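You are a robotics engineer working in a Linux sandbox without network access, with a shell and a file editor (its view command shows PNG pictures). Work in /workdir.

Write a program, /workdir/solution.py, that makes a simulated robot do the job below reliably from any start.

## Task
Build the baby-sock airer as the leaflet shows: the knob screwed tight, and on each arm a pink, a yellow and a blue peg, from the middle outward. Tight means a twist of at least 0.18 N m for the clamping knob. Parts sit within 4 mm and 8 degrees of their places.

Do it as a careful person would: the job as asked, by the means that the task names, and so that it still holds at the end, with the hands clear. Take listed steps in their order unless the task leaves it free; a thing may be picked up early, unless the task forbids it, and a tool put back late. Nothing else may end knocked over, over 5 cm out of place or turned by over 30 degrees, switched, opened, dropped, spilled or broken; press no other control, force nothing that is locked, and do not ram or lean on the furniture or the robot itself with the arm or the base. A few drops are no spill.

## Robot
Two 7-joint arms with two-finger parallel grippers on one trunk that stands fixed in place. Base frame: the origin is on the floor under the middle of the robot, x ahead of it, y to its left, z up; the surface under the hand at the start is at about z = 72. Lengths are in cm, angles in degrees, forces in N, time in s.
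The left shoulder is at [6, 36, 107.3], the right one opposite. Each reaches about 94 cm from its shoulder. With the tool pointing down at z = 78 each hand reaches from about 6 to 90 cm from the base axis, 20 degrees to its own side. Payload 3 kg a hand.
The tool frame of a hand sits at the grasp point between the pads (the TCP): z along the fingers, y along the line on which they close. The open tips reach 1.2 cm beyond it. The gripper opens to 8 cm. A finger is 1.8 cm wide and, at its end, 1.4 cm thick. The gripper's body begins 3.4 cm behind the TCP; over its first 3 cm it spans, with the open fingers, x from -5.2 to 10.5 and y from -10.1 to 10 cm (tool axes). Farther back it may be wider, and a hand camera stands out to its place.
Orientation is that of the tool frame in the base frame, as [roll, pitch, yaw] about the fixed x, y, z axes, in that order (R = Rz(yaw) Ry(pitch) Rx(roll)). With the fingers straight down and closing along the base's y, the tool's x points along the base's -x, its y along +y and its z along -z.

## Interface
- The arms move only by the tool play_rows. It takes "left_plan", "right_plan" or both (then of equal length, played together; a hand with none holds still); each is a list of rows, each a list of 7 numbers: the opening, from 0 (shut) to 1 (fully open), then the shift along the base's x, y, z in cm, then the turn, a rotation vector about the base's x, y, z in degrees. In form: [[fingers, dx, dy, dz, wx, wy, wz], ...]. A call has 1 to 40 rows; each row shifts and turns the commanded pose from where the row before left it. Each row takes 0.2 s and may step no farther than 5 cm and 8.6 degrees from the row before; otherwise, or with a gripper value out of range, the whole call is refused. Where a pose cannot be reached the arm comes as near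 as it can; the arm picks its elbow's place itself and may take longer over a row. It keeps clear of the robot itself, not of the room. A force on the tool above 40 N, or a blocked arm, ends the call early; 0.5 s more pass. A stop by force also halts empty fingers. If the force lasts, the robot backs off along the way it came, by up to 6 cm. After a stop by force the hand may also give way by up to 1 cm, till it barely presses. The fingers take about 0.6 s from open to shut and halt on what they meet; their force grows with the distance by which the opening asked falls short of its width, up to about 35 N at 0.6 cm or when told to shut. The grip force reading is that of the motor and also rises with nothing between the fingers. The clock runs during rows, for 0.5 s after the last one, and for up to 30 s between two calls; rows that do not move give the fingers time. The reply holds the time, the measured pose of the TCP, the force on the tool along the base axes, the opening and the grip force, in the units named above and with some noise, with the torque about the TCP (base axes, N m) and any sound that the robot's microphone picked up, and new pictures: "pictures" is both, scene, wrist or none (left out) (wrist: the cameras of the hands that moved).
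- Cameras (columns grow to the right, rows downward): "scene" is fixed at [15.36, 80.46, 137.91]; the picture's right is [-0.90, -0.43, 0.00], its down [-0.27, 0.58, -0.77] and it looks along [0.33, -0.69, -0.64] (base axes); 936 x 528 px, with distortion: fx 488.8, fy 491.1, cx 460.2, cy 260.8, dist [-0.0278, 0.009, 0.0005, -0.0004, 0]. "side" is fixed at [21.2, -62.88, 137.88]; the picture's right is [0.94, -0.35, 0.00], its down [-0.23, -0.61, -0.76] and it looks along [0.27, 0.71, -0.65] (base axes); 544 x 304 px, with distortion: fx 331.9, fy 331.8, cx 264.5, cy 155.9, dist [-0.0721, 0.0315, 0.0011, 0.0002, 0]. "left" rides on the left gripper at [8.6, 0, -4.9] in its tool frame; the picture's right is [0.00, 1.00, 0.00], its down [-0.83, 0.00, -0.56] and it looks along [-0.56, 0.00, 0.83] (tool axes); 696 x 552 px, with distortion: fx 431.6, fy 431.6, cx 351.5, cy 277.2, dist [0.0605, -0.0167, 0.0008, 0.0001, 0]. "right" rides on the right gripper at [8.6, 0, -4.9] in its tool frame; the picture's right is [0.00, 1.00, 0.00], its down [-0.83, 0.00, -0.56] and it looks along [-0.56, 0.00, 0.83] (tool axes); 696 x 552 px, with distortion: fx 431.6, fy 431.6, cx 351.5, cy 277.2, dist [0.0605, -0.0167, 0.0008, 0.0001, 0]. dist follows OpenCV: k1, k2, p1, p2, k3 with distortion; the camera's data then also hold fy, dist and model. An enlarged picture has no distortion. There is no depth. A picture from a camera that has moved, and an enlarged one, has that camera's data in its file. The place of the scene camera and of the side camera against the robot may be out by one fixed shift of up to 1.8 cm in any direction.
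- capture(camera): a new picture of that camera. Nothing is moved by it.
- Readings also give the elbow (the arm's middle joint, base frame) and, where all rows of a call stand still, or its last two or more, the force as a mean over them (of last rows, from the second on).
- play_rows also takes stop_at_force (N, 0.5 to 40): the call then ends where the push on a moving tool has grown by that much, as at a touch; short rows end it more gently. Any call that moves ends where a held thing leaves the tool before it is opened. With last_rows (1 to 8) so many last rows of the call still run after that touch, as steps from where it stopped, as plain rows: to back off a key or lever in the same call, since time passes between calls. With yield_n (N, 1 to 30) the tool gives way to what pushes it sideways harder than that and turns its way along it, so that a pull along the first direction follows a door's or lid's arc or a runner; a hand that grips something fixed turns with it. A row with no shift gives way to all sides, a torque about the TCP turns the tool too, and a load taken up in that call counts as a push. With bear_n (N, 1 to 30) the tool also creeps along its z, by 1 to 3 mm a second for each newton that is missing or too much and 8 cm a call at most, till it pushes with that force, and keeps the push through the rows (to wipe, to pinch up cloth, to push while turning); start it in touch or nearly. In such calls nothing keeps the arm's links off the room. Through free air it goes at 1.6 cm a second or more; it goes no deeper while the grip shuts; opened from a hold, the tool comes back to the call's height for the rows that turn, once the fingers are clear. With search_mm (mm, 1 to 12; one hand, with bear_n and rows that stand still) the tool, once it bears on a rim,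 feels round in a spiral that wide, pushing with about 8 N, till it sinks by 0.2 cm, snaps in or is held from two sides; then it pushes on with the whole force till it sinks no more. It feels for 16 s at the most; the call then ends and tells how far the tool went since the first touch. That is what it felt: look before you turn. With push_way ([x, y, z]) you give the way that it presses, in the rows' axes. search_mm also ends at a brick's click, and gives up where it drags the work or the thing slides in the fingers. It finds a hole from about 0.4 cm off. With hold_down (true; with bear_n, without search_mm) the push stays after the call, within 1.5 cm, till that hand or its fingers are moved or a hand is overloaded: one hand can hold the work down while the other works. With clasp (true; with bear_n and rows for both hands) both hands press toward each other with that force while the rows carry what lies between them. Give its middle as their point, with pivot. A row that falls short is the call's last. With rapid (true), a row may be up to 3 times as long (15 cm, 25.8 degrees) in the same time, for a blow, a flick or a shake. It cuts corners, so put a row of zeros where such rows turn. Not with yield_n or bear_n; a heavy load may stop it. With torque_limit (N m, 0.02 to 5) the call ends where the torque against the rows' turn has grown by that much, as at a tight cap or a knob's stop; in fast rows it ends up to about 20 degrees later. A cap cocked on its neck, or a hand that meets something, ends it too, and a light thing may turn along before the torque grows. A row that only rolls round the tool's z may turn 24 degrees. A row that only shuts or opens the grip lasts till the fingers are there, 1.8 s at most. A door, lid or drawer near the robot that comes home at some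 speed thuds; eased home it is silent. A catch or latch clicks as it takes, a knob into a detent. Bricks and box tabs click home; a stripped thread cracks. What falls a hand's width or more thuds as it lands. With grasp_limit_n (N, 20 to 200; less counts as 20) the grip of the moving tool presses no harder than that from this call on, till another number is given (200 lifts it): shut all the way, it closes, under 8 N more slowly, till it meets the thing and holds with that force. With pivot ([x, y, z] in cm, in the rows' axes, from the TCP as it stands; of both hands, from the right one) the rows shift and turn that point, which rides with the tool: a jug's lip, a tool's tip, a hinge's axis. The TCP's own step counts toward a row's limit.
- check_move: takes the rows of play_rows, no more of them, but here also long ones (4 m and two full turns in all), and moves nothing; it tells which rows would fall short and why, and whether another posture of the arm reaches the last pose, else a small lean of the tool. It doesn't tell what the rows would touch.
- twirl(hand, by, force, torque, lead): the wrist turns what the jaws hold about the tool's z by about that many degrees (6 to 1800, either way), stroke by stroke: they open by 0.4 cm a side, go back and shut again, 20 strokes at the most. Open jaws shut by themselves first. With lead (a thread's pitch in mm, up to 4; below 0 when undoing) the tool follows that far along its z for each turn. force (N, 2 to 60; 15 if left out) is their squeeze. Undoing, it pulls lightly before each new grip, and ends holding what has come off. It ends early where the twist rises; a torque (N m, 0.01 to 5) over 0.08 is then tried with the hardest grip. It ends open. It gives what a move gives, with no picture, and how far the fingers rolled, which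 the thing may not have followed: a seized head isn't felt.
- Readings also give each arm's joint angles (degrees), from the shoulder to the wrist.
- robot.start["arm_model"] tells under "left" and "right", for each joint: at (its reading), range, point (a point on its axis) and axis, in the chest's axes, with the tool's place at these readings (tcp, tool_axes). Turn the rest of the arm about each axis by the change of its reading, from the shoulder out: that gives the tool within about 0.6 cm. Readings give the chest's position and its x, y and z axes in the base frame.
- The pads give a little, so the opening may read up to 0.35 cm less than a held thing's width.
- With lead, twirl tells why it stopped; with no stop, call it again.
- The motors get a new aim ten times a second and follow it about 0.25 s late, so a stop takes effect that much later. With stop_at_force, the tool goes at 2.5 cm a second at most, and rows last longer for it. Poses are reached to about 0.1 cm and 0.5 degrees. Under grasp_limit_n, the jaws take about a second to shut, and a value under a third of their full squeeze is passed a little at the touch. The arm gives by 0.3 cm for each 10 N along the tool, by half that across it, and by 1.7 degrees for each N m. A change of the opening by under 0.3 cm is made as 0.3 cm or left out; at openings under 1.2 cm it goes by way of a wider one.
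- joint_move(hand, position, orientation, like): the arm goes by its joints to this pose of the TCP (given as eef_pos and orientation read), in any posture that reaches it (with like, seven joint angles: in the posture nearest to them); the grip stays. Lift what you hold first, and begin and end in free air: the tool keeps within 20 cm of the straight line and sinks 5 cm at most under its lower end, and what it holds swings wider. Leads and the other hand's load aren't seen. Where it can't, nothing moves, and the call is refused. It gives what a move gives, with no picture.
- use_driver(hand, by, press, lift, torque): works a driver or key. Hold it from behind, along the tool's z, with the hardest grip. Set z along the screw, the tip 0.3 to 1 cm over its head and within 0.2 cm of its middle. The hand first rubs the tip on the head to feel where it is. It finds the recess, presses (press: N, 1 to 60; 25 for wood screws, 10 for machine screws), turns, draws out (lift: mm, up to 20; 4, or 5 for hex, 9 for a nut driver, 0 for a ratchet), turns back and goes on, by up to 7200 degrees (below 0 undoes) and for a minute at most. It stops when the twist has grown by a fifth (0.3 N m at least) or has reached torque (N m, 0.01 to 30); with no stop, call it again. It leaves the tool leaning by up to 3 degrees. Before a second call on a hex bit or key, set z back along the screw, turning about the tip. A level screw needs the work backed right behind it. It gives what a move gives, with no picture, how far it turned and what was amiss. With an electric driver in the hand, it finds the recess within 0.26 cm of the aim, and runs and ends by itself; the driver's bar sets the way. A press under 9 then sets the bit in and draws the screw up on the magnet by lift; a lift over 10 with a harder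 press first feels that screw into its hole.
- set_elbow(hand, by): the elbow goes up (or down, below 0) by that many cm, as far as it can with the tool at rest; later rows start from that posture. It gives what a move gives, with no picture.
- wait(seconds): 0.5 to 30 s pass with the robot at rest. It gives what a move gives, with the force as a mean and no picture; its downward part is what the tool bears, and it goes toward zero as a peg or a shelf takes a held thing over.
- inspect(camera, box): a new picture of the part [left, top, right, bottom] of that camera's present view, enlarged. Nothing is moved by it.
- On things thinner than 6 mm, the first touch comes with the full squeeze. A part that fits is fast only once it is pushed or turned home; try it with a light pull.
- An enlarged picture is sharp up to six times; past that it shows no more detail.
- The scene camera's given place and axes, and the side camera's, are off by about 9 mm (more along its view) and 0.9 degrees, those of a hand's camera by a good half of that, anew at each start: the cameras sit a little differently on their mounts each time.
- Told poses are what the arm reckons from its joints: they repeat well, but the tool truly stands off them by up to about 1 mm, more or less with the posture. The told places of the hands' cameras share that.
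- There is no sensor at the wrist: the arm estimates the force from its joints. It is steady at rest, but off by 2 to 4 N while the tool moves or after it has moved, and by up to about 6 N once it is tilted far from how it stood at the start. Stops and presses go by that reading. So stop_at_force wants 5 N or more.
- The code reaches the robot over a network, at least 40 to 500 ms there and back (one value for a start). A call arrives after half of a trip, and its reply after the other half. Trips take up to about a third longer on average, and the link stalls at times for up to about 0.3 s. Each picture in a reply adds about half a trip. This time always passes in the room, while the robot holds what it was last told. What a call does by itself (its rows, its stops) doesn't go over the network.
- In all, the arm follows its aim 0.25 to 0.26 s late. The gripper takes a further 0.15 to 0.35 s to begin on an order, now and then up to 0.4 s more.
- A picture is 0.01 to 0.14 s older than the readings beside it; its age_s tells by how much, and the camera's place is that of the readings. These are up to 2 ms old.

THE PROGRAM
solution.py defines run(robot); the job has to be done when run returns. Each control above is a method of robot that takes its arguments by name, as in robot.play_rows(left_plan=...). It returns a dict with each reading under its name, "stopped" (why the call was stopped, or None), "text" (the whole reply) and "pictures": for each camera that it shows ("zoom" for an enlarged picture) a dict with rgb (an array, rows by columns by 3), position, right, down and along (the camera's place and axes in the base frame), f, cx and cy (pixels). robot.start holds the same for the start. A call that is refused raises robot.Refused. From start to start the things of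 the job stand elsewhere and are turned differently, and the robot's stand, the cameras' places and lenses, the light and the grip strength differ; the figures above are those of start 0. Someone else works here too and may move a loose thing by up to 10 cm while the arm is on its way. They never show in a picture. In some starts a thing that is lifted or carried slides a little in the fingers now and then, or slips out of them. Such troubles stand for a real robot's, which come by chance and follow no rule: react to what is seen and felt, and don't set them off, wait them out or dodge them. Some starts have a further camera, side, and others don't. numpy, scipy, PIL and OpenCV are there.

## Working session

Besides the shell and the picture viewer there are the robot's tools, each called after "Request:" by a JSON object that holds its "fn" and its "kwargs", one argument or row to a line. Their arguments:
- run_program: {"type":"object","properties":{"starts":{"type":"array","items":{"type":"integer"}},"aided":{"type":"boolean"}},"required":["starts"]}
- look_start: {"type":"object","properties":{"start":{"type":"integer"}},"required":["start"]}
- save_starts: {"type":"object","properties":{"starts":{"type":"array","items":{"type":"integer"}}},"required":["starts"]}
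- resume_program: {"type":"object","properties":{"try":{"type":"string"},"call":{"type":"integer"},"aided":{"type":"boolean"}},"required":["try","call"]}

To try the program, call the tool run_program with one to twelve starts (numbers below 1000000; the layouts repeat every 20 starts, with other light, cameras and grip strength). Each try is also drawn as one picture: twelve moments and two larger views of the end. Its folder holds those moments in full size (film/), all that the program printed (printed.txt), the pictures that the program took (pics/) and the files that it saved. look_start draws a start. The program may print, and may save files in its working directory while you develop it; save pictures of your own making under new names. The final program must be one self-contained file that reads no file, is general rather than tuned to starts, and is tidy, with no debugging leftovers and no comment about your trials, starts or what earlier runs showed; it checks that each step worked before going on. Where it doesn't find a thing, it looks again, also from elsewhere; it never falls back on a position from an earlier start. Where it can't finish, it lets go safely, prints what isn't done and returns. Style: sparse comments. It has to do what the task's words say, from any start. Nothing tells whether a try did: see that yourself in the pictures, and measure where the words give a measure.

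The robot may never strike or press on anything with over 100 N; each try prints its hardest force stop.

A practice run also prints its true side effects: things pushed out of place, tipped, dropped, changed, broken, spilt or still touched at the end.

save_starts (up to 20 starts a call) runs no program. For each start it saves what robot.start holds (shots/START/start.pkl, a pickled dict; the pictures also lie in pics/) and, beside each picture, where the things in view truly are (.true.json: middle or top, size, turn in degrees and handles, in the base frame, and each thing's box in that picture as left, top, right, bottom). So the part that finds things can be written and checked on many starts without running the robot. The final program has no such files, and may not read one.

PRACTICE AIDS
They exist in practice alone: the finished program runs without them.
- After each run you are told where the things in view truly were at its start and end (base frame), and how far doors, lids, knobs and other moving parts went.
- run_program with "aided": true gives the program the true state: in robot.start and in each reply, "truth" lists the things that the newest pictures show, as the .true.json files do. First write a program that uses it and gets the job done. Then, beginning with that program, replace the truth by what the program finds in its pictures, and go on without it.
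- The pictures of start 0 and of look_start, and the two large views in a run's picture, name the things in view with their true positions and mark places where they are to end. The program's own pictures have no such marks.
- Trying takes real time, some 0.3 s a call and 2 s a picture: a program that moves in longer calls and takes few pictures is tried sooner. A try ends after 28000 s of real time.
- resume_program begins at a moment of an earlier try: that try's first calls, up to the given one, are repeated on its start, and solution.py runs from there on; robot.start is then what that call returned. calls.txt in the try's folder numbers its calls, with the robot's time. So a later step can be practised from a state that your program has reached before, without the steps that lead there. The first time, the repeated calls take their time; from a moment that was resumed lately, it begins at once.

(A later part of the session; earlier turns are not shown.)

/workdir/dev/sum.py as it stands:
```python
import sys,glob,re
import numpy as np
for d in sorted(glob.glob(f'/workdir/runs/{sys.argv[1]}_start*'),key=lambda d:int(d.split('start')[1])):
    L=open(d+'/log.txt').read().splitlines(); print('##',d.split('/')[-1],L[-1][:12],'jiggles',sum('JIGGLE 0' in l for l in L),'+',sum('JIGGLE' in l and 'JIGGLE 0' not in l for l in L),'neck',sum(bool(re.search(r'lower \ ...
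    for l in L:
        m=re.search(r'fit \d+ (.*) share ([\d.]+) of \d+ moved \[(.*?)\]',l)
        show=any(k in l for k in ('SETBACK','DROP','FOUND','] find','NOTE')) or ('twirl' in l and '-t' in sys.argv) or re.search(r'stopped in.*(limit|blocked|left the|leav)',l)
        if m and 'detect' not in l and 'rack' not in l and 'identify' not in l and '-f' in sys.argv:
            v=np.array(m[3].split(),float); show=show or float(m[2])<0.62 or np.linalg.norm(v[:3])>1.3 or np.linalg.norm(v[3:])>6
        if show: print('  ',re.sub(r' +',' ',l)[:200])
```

Request:
{"fn": "run_program", "kwargs": {
  "starts": [21,23,25,26,27,28,32,35,36,37,38,42]
}}

```text
start 21: the program ran to its end; ended at 532 s after 204 calls; force stops 0; side effects: none; picture: runs/030_start21/film.png
truly, at the start (base frame, cm): weighted airer foot middle [49.7, 7.1, 74.3], turned 63.0 degrees; drip dish middle [52.5, 42.9, 73.4], turned -91.0 degrees; square mast middle [38.4, 31.1, 80.8], turned -91.0 degrees; square hub middle [38.7, 45.6, 73.6], turned 112.0 degrees; airer arm middle [54.6, -18.2, 74.4], turned -4.0 degrees; pink hanging peg middle [37.1, -24.1, 76.4], turned -94.0 degrees; yellow hanging peg middle [42.9, -20.5, 76.4], turned -94.0 degrees; blue hanging peg middle [37.6, -16.1, 76.4], turned -94.0 degrees; airer arm middle [54.2, -24.2, 74.4], turned -4.0 degrees; pink hanging peg middle [36.3, -36.1, 76.4], turned -94.0 degrees; yellow hanging peg middle [42.1, -32.5, 76.4], turned -94.0 degrees; blue hanging peg middle [36.8, -28.1, 76.4], turned -94.0 degrees; airer arm middle [53.9, -30.2, 74.4], turned -4.0 degrees; pink hanging peg middle [42.6, -24.5, 76.4], turned -94.0 degrees; yellow hanging peg middle [37.3, -20.1, 76.4], turned -94.0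 degrees; blue hanging peg middle [43.1, -16.5, 76.4], turned -94.0 degrees
truly, at the end (base frame, cm): weighted airer foot middle [49.7, 7.2, 74.3], turned 61.0 degrees; drip dish middle [49.7, 7.2, 74.5], turned -120.0 degrees; square mast middle [49.7, 7.2, 81.9], turned -120.0 degrees; square hub middle [49.7, 7.2, 86.8], turned 58.0 degrees; airer arm middle [45.8, 0.7, 87.4], turned -121.0 degrees; pink hanging peg middle [37.1, -24.1, 76.4], turned -93.0 degrees; yellow hanging peg middle [42.9, -20.5, 76.4], turned -94.0 degrees; blue hanging peg middle [37.5, -16.1, 76.4], turned -94.0 degrees; airer arm middle [56.2, 3.2, 87.4], turned -32.0 degrees; pink hanging peg middle [36.3, -36.1, 76.4], turned -94.0 degrees; yellow hanging peg middle [42.1, -32.5, 76.4], turned -94.0 degrees; blue hanging peg middle [36.8, -28.1, 76.4], turned -94.0 degrees; airer arm middle [53.7, 13.6, 87.4], turned 59.0 degrees; pink hanging peg middle [42.6, -24.5, 76.4], turned -94.0 degrees; yellow hanging peg middle [37.3, -20.1, 76.4], turned -94.0 degrees; blue hanging peg middle [43.1, -16.5, 76.4], turned -94.0 degrees
Not finished: the pink peg cannot be found. Still to be fitted: 4 x pink peg, 4 x yellow peg, 4 x blue peg.
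real time 1583

start 23: the program ran to its end; ended at 660 s after 246 calls; force stops 0; side effects: none; picture: runs/030_start23/film.png
truly, at the start (base frame, cm): weighted airer foot middle [50.2, 8.2, 74.3], turned 162.0 degrees; drip dish middle [51.4, 44.0, 73.4], turned -89.0 degrees; square mast middle [37.8, 31.7, 80.8], turned -89.0 degrees; square hub middle [36.2, 47.0, 73.6], turned 104.0 degrees; airer arm middle [51.4, -12.0, 74.4], turned 1.0 degrees; pink hanging peg middle [34.4, -19.2, 76.4], turned -89.0 degrees; yellow hanging peg middle [39.9, -15.1, 76.4], turned -89.0 degrees; blue hanging peg middle [34.3, -11.2, 76.4], turned -89.0 degrees; airer arm middle [51.5, -18.0, 74.4], turned 1.0 degrees; pink hanging peg middle [34.5, -31.2, 76.4], turned -89.0 degrees; yellow hanging peg middle [40.1, -27.1, 76.4], turned -89.0 degrees; blue hanging peg middle [34.4, -23.2, 76.4], turned -89.0 degrees; airer arm middle [51.6, -24.0, 74.4], turned 1.0 degrees; pink hanging peg middle [40.0, -19.1, 76.4], turned -89.0 degrees; yellow hanging peg middle [34.3, -15.2, 76.4], turned -89.0 degrees; blue hanging peg middle [39.9, -11.1, 76.4], turned -89.0 degrees
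truly, at the end (base frame, cm): weighted airer foot middle [50.2, 8.1, 74.3], turned 161.0 degrees; drip dish middle [50.2, 8.2, 74.5], turned -153.0 degrees; square mast middle [50.2, 8.1, 81.9], turned -109.0 degrees; square hub middle [50.2, 8.2, 86.8], turned -20.0 degrees; airer arm middle [47.6, 1.0, 87.4], turned -110.0 degrees; pink hanging peg middle [48.2, 2.9, 86.6], turned -111.0 degrees; yellow hanging peg middle [39.9, -15.1, 76.4], turned -89.0 degrees; blue hanging peg middle [34.3, -11.2, 76.4], turned -89.0 degrees; airer arm middle [52.8, 15.3, 87.4], turned 70.0 degrees; pink hanging peg middle [34.5, -31.2, 76.4], turned -89.0 degrees; yellow hanging peg middle [40.1, -27.1, 76.4], turned -89.0 degrees; airer arm middle [57.3, 5.5, 87.4], turned -20.0 degrees; pink hanging peg middle [44.6, -7.1, 75.5], turned -98.0 degrees; blue hanging peg middle [39.9, -11.1, 76.4], turned -89.0 degrees; airer arm middle [43.1, 10.8, 87.4], turned 160.0 degrees; pink hanging peg middle [40.1, -31.1, 76.4], turned -89.0 degrees
Not finished: the pink peg cannot be found. Still to be fitted: 3 x pink peg, 4 x yellow peg, 4 x blue peg.
real time 1939

start 25: the program ran to its end; ended at 599 s after 205 calls; force stops 0; side effects: none; picture: runs/030_start25/film.png
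truly, at the start (base frame, cm): weighted airer foot middle [49.2, 8.3, 74.3], turned 83.0 degrees; drip dish middle [51.9, 46.5, 73.4], turned -93.0 degrees; square mast middle [37.3, 35.3, 80.8], turned -93.0 degrees; square hub middle [38.9, 52.7, 73.6], turned 166.0 degrees; airer arm middle [52.0, -11.0, 74.4], turned 4.0 degrees; pink hanging peg middle [35.4, -19.1, 76.4], turned -86.0 degrees; yellow hanging peg middle [40.7, -14.8, 76.4], turned -86.0 degrees; blue hanging peg middle [34.9, -11.1, 76.4], turned -86.0 degrees; airer arm middle [52.4, -17.0, 74.4], turned 4.0 degrees; pink hanging peg middle [36.2, -31.1, 76.4], turned -86.0 degrees; yellow hanging peg middle [41.5, -26.7, 76.4], turned -86.0 degrees; blue hanging peg middle [35.7, -23.1, 76.4], turned -86.0 degrees; airer arm middle [52.9, -22.9, 74.4], turned 4.0 degrees; pink hanging peg middle [41.0, -18.7, 76.4], turned -86.0 degrees; yellow hanging peg middle [35.1, -15.1, 76.4], turned -86.0 degrees; blue hanging peg middle [40.4, -10.8, 76.4], turned -86.0 degrees
truly, at the end (base frame, cm): weighted airer foot middle [49.2, 8.3, 74.3], turned 83.0 degrees; drip dish middle [49.3, 8.3, 74.5], turned -146.0 degrees; square mast middle [49.2, 8.3, 81.9], turned -97.0 degrees; square hub middle [49.2, 8.3, 86.8], turned 83.0 degrees; airer arm middle [48.3, 0.8, 87.4], turned -96.0 degrees; pink hanging peg middle [48.6, 2.7, 86.6], turned -96.0 degrees; yellow hanging peg middle [40.7, -14.8, 76.4], turned -86.0 degrees; blue hanging peg middle [34.9, -11.2, 76.4], turned -86.0 degrees; airer arm middle [50.1, 15.8, 87.4], turned 84.0 degrees; pink hanging peg middle [54.8, 7.5, 86.6], turned -9.0 degrees; yellow hanging peg middle [41.6, -26.7, 76.4], turned -86.0 degrees; blue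 hanging peg middle [35.7, -23.1, 76.4], turned -86.0 degrees; airer arm middle [56.7, 7.2, 87.4], turned -8.0 degrees; pink hanging peg middle [53.6, 1.2, 72.9], turned 151.0 degrees; yellow hanging peg middle [35.2, -15.1, 76.4], turned -86.0 degrees; blue hanging peg middle [40.5, -10.8, 76.4], turned -86.0 degrees
Not finished: no hand can take the pink peg to its place. Still to be fitted: 1 x pink peg, 4 x yellow peg, 4 x blue peg.
real time 1940

start 26: the program ran to its end; ended at 626 s after 246 calls; force stops 0; side effects: none; picture: runs/030_start26/film.png
truly, at the start (base frame, cm): weighted airer foot middle [52.5, -0.6, 74.3], turned -157.0 degrees; drip dish middle [56.9, 43.7, 73.4], turned -90.0 degrees; square mast middle [43.0, 31.7, 80.8], turned -90.0 degrees; square hub middle [43.3, 42.8, 73.6], turned 81.0 degrees; airer arm middle [60.9, -17.9, 74.4], turned -4.0 degrees; pink hanging peg middle [43.2, -23.6, 76.4], turned -94.0 degrees; yellow hanging peg middle [49.1, -20.0, 76.4], turned -94.0 degrees; blue hanging peg middle [43.9, -15.6, 76.4], turned -94.0 degrees; airer arm middle [60.4, -23.9, 74.4], turned -4.0 degrees; pink hanging peg middle [42.3, -35.5, 76.4], turned -94.0 degrees; yellow hanging peg middle [48.2, -32.0, 76.4], turned -94.0 degrees; blue hanging peg middle [42.9, -27.6, 76.4], turned -94.0 degrees; airer arm middle [60.0, -29.9, 74.4], turned -4.0 degrees; pink hanging peg middle [48.8, -24.0, 76.4], turned -94.0 degrees; yellow hanging peg middle [43.6, -19.6, 76.4], turned -94.0 degrees; blue hanging peg middle [49.5, -16.0, 76.4], turned -94.0 degrees
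truly, at the end (base frame, cm): weighted airer foot middle [52.3, -0.9, 74.3], turned -162.0 degrees; drip dish middle [52.4, -0.8, 74.5], turned -162.0 degrees; square mast middle [52.2, -0.9, 81.9], turned -162.0 degrees; square hub middle [52.2, -0.8, 86.8], turned 16.0 degrees; airer arm middle [54.3, -8.1, 87.4], turned -74.0 degrees; pink hanging peg middle [53.8, -6.3, 86.6], turned -73.0 degrees; yellow hanging peg middle [49.1, -20.0, 76.4], turned -94.0 degrees; blue hanging peg middle [43.9, -15.6, 76.4], turned -94.0 degrees; airer arm middle [59.5, 1.3, 87.4], turned 17.0 degrees; pink hanging peg middle [36.0, -9.7, 72.9], turned -153.0 degrees; yellow hanging peg middle [48.2, -32.0, 76.4], turned -94.0 degrees; blue hanging peg middle [42.9, -27.6, 76.4], turned -94.0 degrees; airer arm middle [50.0, 6.4, 87.4], turned 107.0 degrees; pink hanging peg middle [50.6, 4.5, 86.6], turned -73.0 degrees; yellow hanging peg middle [43.6, -19.6, 76.4], turned -94.0 degrees; blue hanging peg middle [49.5, -16.0, 76.4], turned -94.0 degrees
Not finished: no hand can take the pink peg to its place. Still to be fitted: 1 x pink peg, 4 x yellow peg, 4 x blue peg.
real time 2209

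start 27: the program ran to its end; ended at 867 s after 336 calls; force stops 0; side effects: none; picture: runs/030_start27/film.png
truly, at the start (base frame, cm): weighted airer foot middle [47.7, 11.4, 74.3], turned 52.0 degrees; drip dish middle [52.1, 43.5, 73.4], turned -91.0 degrees; square mast middle [38.0, 31.8, 80.8], turned -91.0 degrees; square hub middle [37.3, 39.2, 73.6], turned -129.0 degrees; airer arm middle [54.8, -12.0, 74.4], turned -1.0 degrees; pink hanging peg middle [37.5, -18.8, 76.4], turned -91.0 degrees; yellow hanging peg middle [43.2, -14.8, 76.4], turned -91.0 degrees; blue hanging peg middle [37.6, -10.8, 76.4], turned -91.0 degrees; airer arm middle [54.7, -18.0, 74.4], turned -1.0 degrees; pink hanging peg middle [37.4, -30.8, 76.4], turned -91.0 degrees; yellow hanging peg middle [43.0, -26.8, 76.4], turned -91.0 degrees; blue hanging peg middle [37.5, -22.8, 76.4], turned -91.0 degrees; airer arm middle [54.6, -24.0, 74.4], turned -1.0 degrees; pink hanging peg middle [43.1, -18.8, 76.4], turned -91.0 degrees; yellow hanging peg middle [37.6, -14.8, 76.4], turned -91.0 degrees; blue hanging peg middle [43.2, -10.8, 76.4], turned -91.0 degrees
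truly, at the end (base frame, cm): weighted airer foot middle [47.7, 11.4, 74.3], turned 51.0 degrees; drip dish middle [47.7, 11.5, 74.5], turned -131.0 degrees; square mast middle [47.7, 11.4, 81.9], turned -39.0 degrees; square hub middle [47.7, 11.4, 86.8], turned -130.0 degrees; airer arm middle [42.8, 5.7, 87.4], turned -130.0 degrees; pink hanging peg middle [44.1, 7.2, 86.6], turned -131.0 degrees; yellow hanging peg middle [41.9, 4.5, 86.6], turned -130.0 degrees; blue hanging peg middle [36.6, -2.9, 72.9], turned -90.0 degrees; airer arm middle [52.6, 17.2, 87.4], turned 49.0 degrees; pink hanging peg middle [51.3, 15.7, 86.6], turned -131.0 degrees; yellow hanging peg middle [54.6, 5.6, 86.6], turned -41.0 degrees; blue hanging peg middle [38.2, 19.3, 86.6], turned -40.0 degrees; airer arm middle [53.5, 6.5, 87.4], turned -40.0 degrees; pink hanging peg middle [43.4, 15.0, 86.6], turned -40.0 degrees; yellow hanging peg middle [53.5, 18.3, 86.7], turned -130.0 degrees; blue hanging peg middle [39.7, 1.9, 86.6], turned -130.0 degrees
Not finished: no hand can take the blue peg to its place. Still to be fitted: 1 x blue peg.
real time 2602

start 28: the program ran to its end; ended at 1462 s after 560 calls; force stops 0; side effects: none; picture: runs/030_start28/film.png
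truly, at the start (base frame, cm): weighted airer foot middle [40.8, 6.8, 74.3], turned -45.0 degrees; drip dish middle [46.4, 38.9, 73.4], turned -87.0 degrees; square mast middle [33.1, 26.2, 80.8], turned -87.0 degrees; square hub middle [32.4, 41.0, 73.6], turned 43.0 degrees; airer arm middle [49.4, -17.5, 74.4], turned 0.0 degrees; pink hanging peg middle [32.2, -24.5, 76.4], turned -90.0 degrees; yellow hanging peg middle [37.8, -20.5, 76.4], turned -90.0 degrees; blue hanging peg middle [32.2, -16.5, 76.4], turned -90.0 degrees; airer arm middle [49.4, -23.5, 74.4], turned 0.0 degrees; pink hanging peg middle [32.2, -36.5, 76.4], turned -90.0 degrees; yellow hanging peg middle [37.8, -32.5, 76.4], turned -90.0 degrees; blue hanging peg middle [32.2, -28.5, 76.4], turned -90.0 degrees; airer arm middle [49.4, -29.5, 74.4], turned 0.0 degrees; pink hanging peg middle [37.8, -24.5, 76.4], turned -90.0 degrees; yellow hanging peg middle [32.2, -20.5, 76.4], turned -90.0 degrees; blue hanging peg middle [37.8, -16.5, 76.4], turned -90.0 degrees
truly, at the end (base frame, cm): weighted airer foot middle [41.1, 6.7, 74.3], turned -49.0 degrees; drip dish middle [41.0, 6.7, 74.5], turned -137.0 degrees; square mast middle [41.1, 6.7, 81.9], turned 40.0 degrees; square hub middle [41.1, 6.7, 86.8], turned -51.0 degrees; airer arm middle [35.2, 2.0, 87.4], turned -141.0 degrees; pink hanging peg middle [37.6, 11.1, 86.6], turned -52.0 degrees; yellow hanging peg middle [46.7, -0.3, 86.6], turned -51.0 degrees; blue hanging peg middle [31.4, -1.0, 86.6], turned -141.0 degrees; airer arm middle [45.8, 0.8, 87.4], turned -51.0 degrees; pink hanging peg middle [44.6, 2.4, 86.6], turned -51.0 degrees; yellow hanging peg middle [48.2, 12.2, 86.7], turned -143.0 degrees; blue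 hanging peg middle [33.4, 16.5, 86.7], turned -53.0 degrees; airer arm middle [47.1, 11.3, 87.4], turned 37.0 degrees; pink hanging peg middle [36.7, 3.2, 86.6], turned -141.0 degrees; yellow hanging peg middle [34.1, 1.1, 86.6], turned -141.0 degrees; blue hanging peg middle [50.9, 14.2, 86.7], turned -143.0 degrees
real time 4040

start 32: the program ran to its end; ended at 654 s after 241 calls; force stops 0; side effects: none; picture: runs/030_start32/film.png
truly, at the start (base frame, cm): weighted airer foot middle [52.0, 13.2, 74.3], turned -154.0 degrees; drip dish middle [52.0, 44.4, 73.4], turned -90.0 degrees; square mast middle [38.0, 32.5, 80.8], turned -90.0 degrees; square hub middle [37.0, 48.1, 73.6], turned -125.0 degrees; airer arm middle [52.5, -10.2, 74.4], turned 8.0 degrees; pink hanging peg middle [36.5, -19.5, 76.4], turned -82.0 degrees; yellow hanging peg middle [41.5, -14.7, 76.4], turned -82.0 degrees; blue hanging peg middle [35.4, -11.5, 76.4], turned -82.0 degrees; airer arm middle [53.3, -16.2, 74.4], turned 8.0 degrees; pink hanging peg middle [38.1, -31.3, 76.4], turned -82.0 degrees; yellow hanging peg middle [43.1, -26.6, 76.4], turned -82.0 degrees; blue hanging peg middle [37.0, -23.4, 76.4], turned -82.0 degrees; airer arm middle [54.1, -22.1, 74.4], turned 8.0 degrees; pink hanging peg middle [42.0, -18.7, 76.4], turned -82.0 degrees; yellow hanging peg middle [35.9, -15.5, 76.4], turned -82.0 degrees; blue hanging peg middle [41.0, -10.8, 76.4], turned -82.0 degrees
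truly, at the end (base frame, cm): weighted airer foot middle [51.9, 13.2, 74.3], turned -156.0 degrees; drip dish middle [52.0, 13.2, 74.5], turned -111.0 degrees; square mast middle [51.9, 13.2, 81.9], turned -156.0 degrees; square hub middle [51.9, 13.2, 86.8], turned -157.0 degrees; airer arm middle [58.9, 16.1, 87.4], turned 23.0 degrees; pink hanging peg middle [49.8, 18.3, 86.6], turned -68.0 degrees; yellow hanging peg middle [41.5, -14.8, 76.4], turned -82.0 degrees; blue hanging peg middle [35.4, -11.5, 76.4], turned -82.0 degrees; airer arm middle [49.1, 20.2, 87.4], turned 112.0 degrees; pink hanging peg middle [46.7, 11.0, 86.6], turned 23.0 degrees; yellow hanging peg middle [43.1, -26.6, 76.4], turned -82.0 degrees; blue hanging peg middle [37.0, -23.4, 76.4], turned -82.0 degrees; airer arm middle [54.9, 6.2, 87.4], turned -67.0 degrees; pink hanging peg middle [44.0, -13.8, 73.4], turned 17.0 degrees; yellow hanging peg middle [36.0, -15.5, 76.4], turned -82.0 degrees; blue hanging peg middle [41.0, -10.8, 76.4], turned -82.0 degrees
Not finished: no hand can take the pink peg to its place. Still to be fitted: 1 x pink peg, 4 x yellow peg, 4 x blue peg.
real time 2057

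start 35: the program ran to its end; ended at 273 s after 134 calls; force stops 0; side effects: none; picture: runs/030_start35/film.png
truly, at the start (base frame, cm): weighted airer foot middle [51.9, 12.5, 74.3], turned 105.0 degrees; drip dish middle [56.3, 44.9, 73.4], turned -86.0 degrees; square mast middle [43.3, 31.9, 80.8], turned -86.0 degrees; square hub middle [42.3, 44.4, 73.6], turned -86.0 degrees; airer arm middle [59.8, -13.0, 74.4], turned -6.0 degrees; pink hanging peg middle [42.0, -18.2, 76.4], turned -96.0 degrees; yellow hanging peg middle [48.0, -14.8, 76.4], turned -96.0 degrees; blue hanging peg middle [42.9, -10.2, 76.4], turned -96.0 degrees; airer arm middle [59.2, -19.0, 74.4], turned -6.0 degrees; pink hanging peg middle [40.8, -30.1, 76.4], turned -96.0 degrees; yellow hanging peg middle [46.8, -26.7, 76.4], turned -96.0 degrees; blue hanging peg middle [41.6, -22.1, 76.4], turned -96.0 degrees; airer arm middle [58.6, -24.9, 74.4], turned -6.0 degrees; pink hanging peg middle [47.6, -18.8, 76.4], turned -96.0 degrees; yellow hanging peg middle [42.5, -14.2, 76.4], turned -96.0 degrees; blue hanging peg middle [48.5, -10.8, 76.4], turned -96.0 degrees
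truly, at the end (base frame, cm): weighted airer foot middle [51.9, 12.5, 74.3], turned 105.0 degrees; drip dish middle [51.9, 12.6, 74.5], turned -116.0 degrees; square mast middle [51.9, 12.5, 81.9], turned -76.0 degrees; square hub middle [51.9, 12.5, 86.8], turned -166.0 degrees; airer arm middle [59.3, 14.4, 87.3], turned 14.0 degrees; pink hanging peg middle [42.0, -18.2, 76.4], turned -96.0 degrees; blue hanging peg middle [42.9, -10.2, 76.4], turned -96.0 degrees; airer arm middle [53.8, 5.2, 87.3], turned -76.0 degrees; pink hanging peg middle [40.8, -30.1, 76.4], turned -96.0 degrees; yellow hanging peg middle [46.8, -26.7, 76.4], turned -96.0 degrees; blue hanging peg middle [41.6, -22.1, 76.4], turned -96.0 degrees; airer arm middle [50.1, 19.8, 87.2], turned 104.0 degrees; yellow hanging peg middle [42.5, -14.2, 76.4], turned -96.0 degrees; blue hanging peg middle [48.5, -10.8, 76.4], turned -96.0 degrees; airer arm middle [44.6, 10.7, 87.2], turned -166.0 degrees; pink hanging peg middle [46.3, -30.7, 76.4], turned -96.0 degrees
Not finished: no hand can take the knob to its place. Still to be fitted: 1 x knob, 4 x pink peg, 4 x yellow peg, 4 x blue peg.
real time 1024

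start 36: the program ran to its end; ended at 304 s after 136 calls; force stops 0; side effects: none; picture: runs/030_start36/film.png
truly, at the start (base frame, cm): weighted airer foot middle [49.0, 14.6, 74.3], turned 116.0 degrees; drip dish middle [52.2, 46.2, 73.4], turned -91.0 degrees; square mast middle [38.1, 34.4, 80.8], turned -91.0 degrees; square hub middle [37.9, 42.9, 73.6], turned -4.0 degrees; airer arm middle [51.9, -11.7, 74.4], turned -1.0 degrees; pink hanging peg middle [34.6, -18.4, 76.4], turned -91.0 degrees; yellow hanging peg middle [40.3, -14.5, 76.4], turned -91.0 degrees; blue hanging peg middle [34.8, -10.4, 76.4], turned -91.0 degrees; airer arm middle [51.8, -17.7, 74.4], turned -1.0 degrees; pink hanging peg middle [34.5, -30.4, 76.4], turned -91.0 degrees; yellow hanging peg middle [40.1, -26.5, 76.4], turned -91.0 degrees; blue hanging peg middle [34.6, -22.4, 76.4], turned -91.0 degrees; airer arm middle [51.7, -23.7, 74.4], turned -1.0 degrees; pink hanging peg middle [40.2, -18.5, 76.4], turned -91.0 degrees; yellow hanging peg middle [34.7, -14.4, 76.4], turned -91.0 degrees; blue hanging peg middle [40.4, -10.5, 76.4], turned -91.0 degrees
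truly, at the end (base frame, cm): weighted airer foot middle [49.0, 14.6, 74.3], turned 116.0 degrees; drip dish middle [48.9, 14.5, 74.5], turned -111.0 degrees; square mast middle [49.0, 14.5, 82.0], turned -154.0 degrees; square hub middle [49.1, 14.4, 86.8], turned 25.0 degrees; airer arm middle [52.3, 7.5, 87.0], turned -65.0 degrees; pink hanging peg middle [34.6, -18.4, 76.4], turned -91.0 degrees; yellow hanging peg middle [40.3, -14.5, 76.4], turned -91.0 degrees; blue hanging peg middle [34.8, -10.4, 76.4], turned -91.0 degrees; airer arm middle [62.8, -10.6, 73.4], turned -70.0 degrees; pink hanging peg middle [34.5, -30.4, 76.4], turned -91.0 degrees; yellow hanging peg middle [40.1, -26.5, 76.4], turned -91.0 degrees; blue hanging peg middle [34.6, -22.4, 76.4], turned -91.0 degrees; airer arm middle [55.9, 17.6, 87.3], turned 25.0 degrees; pink hanging peg middle [40.2, -18.5, 76.4], turned -91.0 degrees; yellow hanging peg middle [34.7, -14.4, 76.4], turned -91.0 degrees; blue hanging peg middle [40.4, -10.5, 76.4], turned -91.0 degrees
Not finished: no hand can take the arm to its place. Still to be fitted: 1 x arm, 1 x knob, 4 x pink peg, 4 x yellow peg, 4 x blue peg.
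real time 872

start 37: the program ran to its end; ended at 369 s after 130 calls; force stops 0; side effects: none; picture: runs/030_start37/film.png
truly, at the start (base frame, cm): weighted airer foot middle [48.8, 6.8, 74.3], turned 67.0 degrees; drip dish middle [53.0, 45.0, 73.4], turned -90.0 degrees; square mast middle [39.1, 33.0, 80.8], turned -90.0 degrees; square hub middle [37.7, 49.5, 73.6], turned -66.0 degrees; airer arm middle [53.4, -13.0, 74.4], turned 1.0 degrees; pink hanging peg middle [36.4, -20.4, 76.4], turned -89.0 degrees; yellow hanging peg middle [41.9, -16.3, 76.4], turned -89.0 degrees; blue hanging peg middle [36.2, -12.4, 76.4], turned -89.0 degrees; airer arm middle [53.5, -19.0, 74.4], turned 1.0 degrees; pink hanging peg middle [36.7, -32.4, 76.4], turned -89.0 degrees; yellow hanging peg middle [42.2, -28.3, 76.4], turned -89.0 degrees; blue hanging peg middle [36.5, -24.4, 76.4], turned -89.0 degrees; airer arm middle [53.7, -25.0, 74.4], turned 1.0 degrees; pink hanging peg middle [42.0, -20.3, 76.4], turned -89.0 degrees; yellow hanging peg middle [36.3, -16.4, 76.4], turned -89.0 degrees; blue hanging peg middle [41.8, -12.3, 76.4], turned -89.0 degrees
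truly, at the end (base frame, cm): weighted airer foot middle [48.8, 6.8, 74.3], turned 67.0 degrees; drip dish middle [48.8, 6.8, 74.5], turned -127.0 degrees; square mast middle [49.0, 6.9, 82.0], turned -113.0 degrees; square hub middle [49.1, 6.9, 86.9], turned -113.0 degrees; airer arm middle [43.3, -5.8, 75.1], turned -92.0 degrees; pink hanging peg middle [36.4, -20.4, 76.4], turned -89.0 degrees; yellow hanging peg middle [41.9, -16.3, 76.4], turned -89.0 degrees; blue hanging peg middle [36.2, -12.4, 76.4], turned -89.0 degrees; airer arm middle [53.0, -9.0, 73.9], turned 1.0 degrees; pink hanging peg middle [36.7, -32.4, 76.4], turned -89.0 degrees; yellow hanging peg middle [42.2, -28.3, 76.4], turned -89.0 degrees; blue hanging peg middle [36.5, -24.4, 76.4], turned -89.0 degrees; airer arm middle [56.1, 3.9, 87.0], turned -24.0 degrees; pink hanging peg middle [42.0, -20.3, 76.4], turned -89.0 degrees; yellow hanging peg middle [36.3, -16.4, 76.4], turned -89.0 degrees; blue hanging peg middle [41.8, -12.3, 76.4], turned -89.0 degrees
Not finished: no hand can take the arm to its place. Still to be fitted: 2 x arm, 1 x knob, 4 x pink peg, 4 x yellow peg, 4 x blue peg.
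real time 1019

start 38: the program ran to its end; ended at 966 s after 358 calls; force stops 0; side effects: none; picture: runs/030_start38/film.png
truly, at the start (base frame, cm): weighted airer foot middle [55.4, 25.8, 74.3], turned -34.0 degrees; drip dish middle [57.0, 55.1, 73.4], turned -92.0 degrees; square mast middle [42.8, 43.5, 80.8], turned -92.0 degrees; square hub middle [42.8, 59.3, 73.6], turned -3.0 degrees; airer arm middle [58.8, -0.1, 74.4], turned 4.0 degrees; pink hanging peg middle [42.1, -8.2, 76.4], turned -86.0 degrees; yellow hanging peg middle [47.5, -3.8, 76.4], turned -86.0 degrees; blue hanging peg middle [41.6, -0.2, 76.4], turned -86.0 degrees; airer arm middle [59.2, -6.1, 74.4], turned 4.0 degrees; pink hanging peg middle [42.9, -20.2, 76.4], turned -86.0 degrees; yellow hanging peg middle [48.2, -15.8, 76.4], turned -86.0 degrees; blue hanging peg middle [42.4, -12.2, 76.4], turned -86.0 degrees; airer arm middle [59.6, -12.1, 74.4], turned 4.0 degrees; pink hanging peg middle [47.7, -7.8, 76.4], turned -86.0 degrees; yellow hanging peg middle [41.9, -4.2, 76.4], turned -86.0 degrees; blue hanging peg middle [47.2, 0.2, 76.4], turned -86.0 degrees
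truly, at the end (base frame, cm): weighted airer foot middle [55.4, 25.8, 74.3], turned -34.0 degrees; drip dish middle [55.4, 25.7, 74.5], turned -127.0 degrees; square mast middle [55.4, 25.8, 81.9], turned -124.0 degrees; square hub middle [55.4, 25.8, 86.8], turned -35.0 degrees; airer arm middle [61.5, 21.4, 87.4], turned -35.0 degrees; pink hanging peg middle [52.1, 21.1, 86.6], turned -125.0 degrees; yellow hanging peg middle [50.2, 18.3, 86.6], turned -124.0 degrees; blue hanging peg middle [62.7, 35.7, 86.6], turned -127.0 degrees; airer arm middle [51.0, 19.6, 87.4], turned -125.0 degrees; pink hanging peg middle [60.0, 22.5, 86.6], turned -35.0 degrees; yellow hanging peg middle [48.0, 30.9, 86.6], turned -35.0 degrees; blue hanging peg middle [65.5, 18.6, 86.6], turned -35.0 degrees; airer arm middle [59.8, 31.8, 87.4], turned 53.0 degrees; pink hanging peg middle [58.7, 30.3, 86.6], turned -127.0 degrees; yellow hanging peg middle [60.7, 33.0, 86.6], turned -127.0 degrees; blue hanging peg middle [48.3, 15.6, 86.7], turned -125.0 degrees
real time 3056

start 42: the program ran to its end; ended at 1087 s after 384 calls; force stops 0; side effects: none; picture: runs/030_start42/film.png
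truly, at the start (base frame, cm): weighted airer foot middle [45.8, -2.9, 74.3], turned 129.0 degrees; drip dish middle [46.3, 36.5, 73.4], turned -84.0 degrees; square mast middle [33.7, 23.1, 80.8], turned -84.0 degrees; square hub middle [32.3, 35.5, 73.6], turned -84.0 degrees; airer arm middle [49.5, -22.9, 74.4], turned -2.0 degrees; pink hanging peg middle [32.1, -29.3, 76.4], turned -92.0 degrees; yellow hanging peg middle [37.8, -25.5, 76.4], turned -92.0 degrees; blue hanging peg middle [32.4, -21.3, 76.4], turned -92.0 degrees; airer arm middle [49.3, -28.9, 74.4], turned -2.0 degrees; pink hanging peg middle [31.6, -41.3, 76.4], turned -92.0 degrees; yellow hanging peg middle [37.4, -37.5, 76.4], turned -92.0 degrees; blue hanging peg middle [31.9, -33.3, 76.4], turned -92.0 degrees; airer arm middle [49.0, -34.9, 74.4], turned -2.0 degrees; pink hanging peg middle [37.7, -29.5, 76.4], turned -92.0 degrees; yellow hanging peg middle [32.2, -25.3, 76.4], turned -92.0 degrees; blue hanging peg middle [38.0, -21.5, 76.4], turned -92.0 degrees
truly, at the end (base frame, cm): weighted airer foot middle [45.7, -3.1, 74.3], turned 126.0 degrees; drip dish middle [45.5, -3.1, 74.5], turned -138.0 degrees; square mast middle [45.7, -3.1, 81.9], turned -54.0 degrees; square hub middle [45.7, -3.1, 86.8], turned -57.0 degrees; airer arm middle [49.8, -9.4, 87.4], turned -57.0 degrees; pink hanging peg middle [48.7, -7.8, 86.6], turned -57.0 degrees; yellow hanging peg middle [40.7, 4.4, 86.6], turned -56.0 degrees; blue hanging peg middle [35.3, -9.9, 86.6], turned -146.0 degrees; airer arm middle [52.1, 0.9, 87.4], turned 31.0 degrees; pink hanging peg middle [41.0, -6.2, 86.6], turned 33.0 degrees; yellow hanging peg middle [53.3, 1.6, 86.6], turned -148.0 degrees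; blue hanging peg middle [38.8, 7.3, 86.6], turned -56.0 degrees; airer arm middle [41.5, 3.2, 87.4], turned 124.0 degrees; pink hanging peg middle [42.6, 1.6, 86.6], turned -56.0 degrees; yellow hanging peg middle [38.2, -8.0, 86.6], turned -146.0 degrees; blue hanging peg middle [52.4, -13.5, 86.6], turned -57.0 degrees
real time 3247
```

```bash
cd /workdir && python3 dev/sum.py 030 | head -150; wc -l src/*.py; cat dev/x_drop.py
```

```text
## 030_start21 [204 532]    jiggles 0 + 0 neck 4
   [143 390] NOTE airer 0.86 [ 0.03 0.05 -0.13 0.22 0.39 -3.96]
   [151 413] NOTE inject pink peg lift [ 36.93 -24.09 79.25]
   [154 416] DROP pink peg [ 36.93 -24.1 79.26]
   [154 416] SETBACK the pink peg left the fingers
   [154 416] find pink peg [ 36.93 -24.1 79.26]
   [202 527] NOTE Not finished: the pink peg cannot be found
## 030_start23 [246 660]    jiggles 1 + 0 neck 5
   [16 51] . play_ l 12 [51.48 42.79 77.05] F [-0.2 -0.5 -0.9] w 0.0 q [ 11 24 -15 142 24 15 -58] stopped in row 1 (left hand): the held thing left the tool; the commanded p 
   [16 51] DROP dish [51.35 42.87 76.12]
   [16 51] SETBACK the dish left the fingers
   [16 51] find dish [51.35 42.87 76.12]
   [22 60] FOUND dish [51.28 43.72 73.37] tilt 0 yaw 0
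   [52 114] . play_ l 3 [36.1 47.08 76.95] F [-1.9 -0.5 -0.2] w 2.75 q [-10 14 -1 165 39 1 -35] stopped in row 3 (left hand): the held thing left the tool; the commanded p 
   [52 114] DROP hub [36.1 47.07 76.03]
   [52 114] SETBACK the hub left the fingers
   [52 114] find hub [36.1 47.07 76.03]
   [61 133] FOUND hub [36.09 47.14 73.56] tilt 0 yaw 15
   [167 469] NOTE airer 0.84 [ 0.08 -0.13 -0.12 -0.21 0.16 -3.51]
   [190 518] NOTE inject pink peg 0.3 [44.49 -6.87 97.95]
   [193 522] DROP pink peg [44.51 -6.91 97.91]
   [193 522] SETBACK the pink peg left the fingers
   [193 522] find pink peg [44.51 -6.91 97.91]
   [244 655] NOTE Not finished: the pink peg cannot be found
## 030_start25 [205 599]    jiggles 1 + 0 neck 5
   [140 414] NOTE airer 0.72 [-0.08 0.16 0.01 -0.04 0.12 1.32]
   [148 437] NOTE inject pink peg 0.5 [45.44 -5.85 95.97]
   [151 441] DROP pink peg [45.45 -5.84 95.95]
   [151 441] SETBACK the pink peg left the fingers
   [151 441] find pink peg [45.45 -5.84 95.95]
   [158 458] FOUND pink peg [53.52 1.27 72.84] tilt 85 yaw 143
   [203 560] NOTE Not finished: no hand can take the pink peg to its place
## 030_start26 [246 626]    jiggles 3 + 0 neck 15
   [125 218] NOTE caught knob
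   [133 228] NOTE caught knob
   [141 237] NOTE caught knob
   [151 248] NOTE caught knob
   [152 249] SETBACK the knob does not go in
   [156 258] find knob [61.27 31.72 74.72]
   [162 268] FOUND knob [60.73 31.92 74.36] tilt 31 yaw -4
   [184 461] NOTE airer 0.75 [-0.27 -0.27 -0.05 -0.25 0.02 -6.91]
   [234 565] NOTE inject pink peg 0.7 [53.22 -9.49 95.93]
   [237 568] DROP pink peg [53.16 -9.56 95.91]
   [237 568] SETBACK the pink peg left the fingers
   [237 568] find pink peg [53.16 -9.56 95.91]
   [244 588] FOUND pink peg [36. -9.76 72.89] tilt 85 yaw 27
   [244 588] NOTE Not finished: no hand can take the pink peg to its place
## 030_start27 [336 867]    jiggles 6 + 0 neck 9
   [28 64] NOTE inject mast 0 [37.96 31.9 84.48]
   [31 68] DROP mast [37.99 31.89 84.49]
   [31 68] SETBACK the mast left the fingers
   [31 68] find mast [37.99 31.89 84.49]
   [37 90] FOUND mast [37.99 31.87 80.82] tilt 0 yaw -2
   [151 441] NOTE airer 0.85 [ 0. 0.01 -0.07 0.01 -0.13 -1.6 ]
   [158 459] NOTE inject pink peg 0.85 [44.14 7.19 94.45]
   [161 462] DROP pink peg [44.09 7.19 94.43]
   [161 462] SETBACK the pink peg left the fingers
   [161 462] find pink peg [44.09 7.19 94.43]
   [167 476] FOUND pink peg [44.13 7.22 86.58] tilt 2 yaw -131
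   [284 711] NOTE inject blue peg 0.15 [37.92 -8.34 93.92]
   [287 715] DROP blue peg [37.92 -8.32 93.92]
   [287 715] SETBACK the blue peg left the fingers
   [287 715] find blue peg [37.92 -8.32 93.92]
   [294 737] FOUND blue peg [36.59 -2.85 72.74] tilt 84 yaw 74
   [334 830] NOTE Not finished: no hand can take the blue peg to its place
## 030_start28 [560 1462]   jiggles 9 + 4 neck 8
   [29 66] NOTE inject mast 0.5 [38.17 13.4 86.77]
   [32 70] DROP mast [38.18 13.29 86.78]
   [32 70] SETBACK the mast left the fingers
   [32 70] find mast [38.18 13.29 86.78]
   [38 99] FOUND mast [30.58 18.85 73.06] tilt 88 yaw 124
   [57 144] NOTE airer 0.83 [-0.09 0.05 0.01 0.01 0.05 -0.84]
   [67 168] NOTE airer 0.81 [ 0.02 0.09 -0.03 0.02 0.04 0.73]
   [77 193] NOTE airer 0.82 [ 0.02 -0.07 -0.04 0.02 0.04 0.35]
   [87 218] NOTE airer 0.83 [-0.02 0.03 -0.03 0.03 0.04 -0.2 ]
   [87 218] SETBACK the mast does not go in
   [92 237] find mast [30.6 18.91 73.29]
   [99 274] FOUND mast [30.58 18.95 73.08] tilt 88 yaw -168
   [115 316] NOTE airer 0.8 [-0. 0.01 -0.02 0.02 0.04 -0.23]
   [125 340] NOTE airer 0.8 [ 0.04 -0.05 -0.02 0.03 0.04 0.33]
   [135 364] NOTE airer 0.8 [-0.01 0.03 -0.01 0.02 0.04 -0.2 ]
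   [145 389] NOTE airer 0.8 [ 0.06 -0.06 -0.02 0.02 0.04 0.47]
   [145 389] SETBACK the mast does not go in
   [150 409] find mast [30.54 18.96 73.32]
   [157 446] FOUND mast [30.5 18.97 73.01] tilt 88 yaw -165
   [174 488] NOTE caught mast
   [184 501] NOTE caught mast
   [194 513] NOTE caught mast
   [204 530] NOTE airer 0.8 [-0.11 0.12 -0.01 0.02 0.04 -0.27]
   [204 530] SETBACK the mast does not go in
   [209 550] find mast [30.45 18.84 73.43]
   [216 590] FOUND mast [30.42 18.85 73.02] tilt 88 yaw -169
   [341 976] NOTE airer 0.87 [ 0.13 -0.13 0.09 -0.08 0. -7.99]
   [409 1120] NOTE inject yellow peg 0.1 [ 39.36 -16.5 94.03]
   [412 1124] DROP yellow peg [ 39.38 -16.46 93.99]
   [412 1124] SETBACK the yellow peg left the fingers
   [412 1124] find yellow peg [ 39.38 -16.46 93.99]
   [418 1135] FOUND yellow peg [ 46.48 -14.17 73.63] tilt 92 yaw 80
   [481 1293] SETBACK the yellow peg is not in its place
   [558 1457] NOTE doubtful []
## 030_start32 [241 654]    jiggles 1 + 0 neck 5
   [125 229] NOTE inject knob 0 [56.37 32.35 76.04]
   [128 233] DROP knob [56.37 32.36 76.03]
   [128 233] SETBACK the knob left the fingers
   [128 233] find knob [56.37 32.36 76.03]
   [134 243] FOUND knob [56.39 32.35 73.52] tilt 1 yaw 3
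   [140 254] . play_ l 9 [56.46 32.37 77.73] F [0.2 1.5 0. ] w 0.0 q [-16 28 17 134 -23 21 -97] stopped in row 1 (left hand): the held thing left the tool; the commanded p 
   [140 254] DROP knob [56.47 32.4 76.92]
   [140 254] SETBACK the knob left the fingers
   [140 254] find knob [56.47 32.4 76.92]
   [146 264] FOUND knob [56.37 32.43 73.54] tilt 1 yaw 3
   [152 276] . play_ l 10 [55.57 28.16 88.87] F [1.3 2.6 1.3] w 0.0 q [ -18 11 27 137 -9 34 -163] stopped in row 5 (left hand): the held thing left the tool; the commanded p 
   [152 276] DROP knob [55.5 28.16 88.07]
   [152 276] SETBACK the knob left the fingers
   [152 276] find knob [55.5 28.16 88.07]
   [158 286] FOUND knob [55.8 30.51 74.22] tilt 21 yaw -1
   [179 476] NOTE airer 0.91 [-0.12 -0.1 -0.07 -0.07 0. -4.68]
   [186 493] NOTE inject pink peg 0.2 [44.05 -9.56 97.96]
   [189 497] DROP pink peg [44.03 -9.42 97.96]
   [189 497] SETBACK the pink peg left the fingers
   [189 497] find pink peg [44.03 -9.42 97.96]
   [196 515] FOUND pink peg [ 44.05 -13.86 73.33] tilt 85 yaw 17
   [239 617] NOTE Not finished: no hand can take the pink peg to its place
## 030_start35 [134 273]    jiggles 0 + 0 neck 4
   [123 224] NOTE inject knob 0.5 [56.82 22.98 92.64]
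   [126 228] DROP knob [56.81 22.97 92.61]
   [126 228] SETBACK the knob left the fingers
   [126 228] find knob [56.81 22.97 92.61]
   [132 237] FOUND knob [56.96 22.97 73.02] tilt 1 yaw -2
   [132 237] NOTE Not finished: no hand can take the knob to its place
## 030_start36 [136 304]    jiggles 0 + 0 neck 3
   [43 92] NOTE inject hub 0.5 [43.4 28.78 92.78]
   [46 97] DROP hub [43.41 28.77 92.75]
   [46 97] SETBACK the hub left the fingers
   [46 97] find hub [43.41 28.77 92.75]
   [52 106] FOUND hub [42.54 26.39 73.66] tilt 8 yaw 58
   [87 169] NOTE inject arm 0.5 [53.65 0.08 94.73]
   [90 172] DROP arm [53.72 0.02 94.69]
   [90 172] SETBACK the arm left the fingers
   [90 172] find arm [53.72 0.02 94.69]
   [97 216] FOUND arm [ 62.73 -10.73 73.35] tilt 90 yaw -70
   [134 290] NOTE Not finished: no hand can take the arm to its place
## 030_start37 [130 369]    jiggles 0 + 0 neck 2
   [16 58] NOTE inject dish 0.5 [50.69 23.79 81.66]
   [19 62] DROP dish [50.65 23.8 81.73]
   [19 62] SETBACK the dish left the fingers
   [19 62] find dish [50.65 23.8 81.73]
   [25 72] FOUND dish [50.63 23.92 73.52] tilt 6 yaw 0
   [68 157] NOTE inject arm 0.3 [52.98 -6.66 94.8 ]
   [71 162] DROP arm [53.03 -6.69 94.8 ]
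   15 src/00_head.py
   23 src/05_dev.py
   57 src/10_geom.py
  243 src/20_shapes.py
  261 src/30_vision.py
   67 src/40_kin.py
  187 src/50_hand.py
   88 src/60_parts.py
  259 src/70_world.py
  765 src/80_build.py
 1965 total

PLANS = {(49.7, 7.2, 38.4, 31.1): {('pink peg', 1): 'lift', ('pink peg', 3): 0, ('yellow peg', 1): 0.5, ('blue peg', 2): 0.75}, (50.2, 8.2, 37.8, 31.7): {('pink peg', 2): 0.3, ('yellow peg', 2): 0.6, ('blue peg', 3): 0}, (49.2, 8.3, 37.4, 35.2): {('pink peg', 1): 0.5, ('yellow peg', 3): 0.9, ('blue peg', 4): 0.2}, (52.5, -0.6, 43.0, 31.7): {('pink peg', 4): 0.7, ('yellow peg', 1): 'lift', ('blue peg', 1): 0.4}, (47.7, 11.4, 38.0, 31.8): {('mast', 1): 0, ('pink peg', 1): 0.85, ('blue peg', 1): 0.15}, (40.8, 6.8, 33.1, 26.2): {('mast', 1): 0.5, ('yellow peg', 1): 0.1}, (52.0, 13.2, 38.1, 32.5): {('knob', 1): 0, ('pink peg', 1): 0.2, ('yellow peg', 4): 0.45}, (51.9, 12.5, 43.3, 31.9): {('knob', 1): 0.5, ('blue peg', 1): 0.6}, (49.0, 14.6, 38.1, 34.4): {('hub', 1): 0.5, ('arm', 2): 0.5}, (48.8, 6.8, 39.1, 33.0): {('dish', 1): 0.5, ('arm', 1): 0.3, ('arm', 4): 0.7}, (55.4, 25.8, 42.8, 43.5): {('mast', 1): 0, ('knob', 1): 0.8}, (45.8, -2.9, 33.7, 23.1): {('mast', 1): 0.2, ('hub', 1): 0.8}}
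COUNT = {}
def dev_drop(b, option):
    hand, part = option.hand, option.part
    if 'plan' not in DEV:
        here = np.r_[b.table.named('foot')[0].middle[:2], b.table.named('mast')[0].middle[:2]]
        DEV['plan'] = PLANS[min(PLANS, key=lambda k: norm(here - k))]
    seen = COUNT.setdefault(part.name, [])
    if part in seen: return
    seen.append(part)
    how = DEV['plan'].get((part.name, len(seen)))
    if how is None: return
    if how == 'lift':
        hand.follow(rows_between(hand.aim, shift(z=-4.7) @ hand.aim, pace=0.6), stop_at_force=6)
    elif how:
        goal = option.joint.goal(option.joint.marks[0] + 2) @ inv(part.local)
        way = b.way_to(hand, goal)
        far = norm((goal - hand.aim)[:2, 3])
        n = next(i for i, p in enumerate(way) if norm((p - hand.aim)[:2, 3]) >= how * far)
        hand.follow(way[:n + 1])
    log('NOTE inject', part.name, how, part.middle)
    hand.grip(part.width + 1.2); hand.call('wait', seconds=0.5); hand.grip(0)
    b.check_hold(hand)Exception ignored on flushing sys.stdout:
BrokenPipeError: [Errno 32] Broken pipe
```

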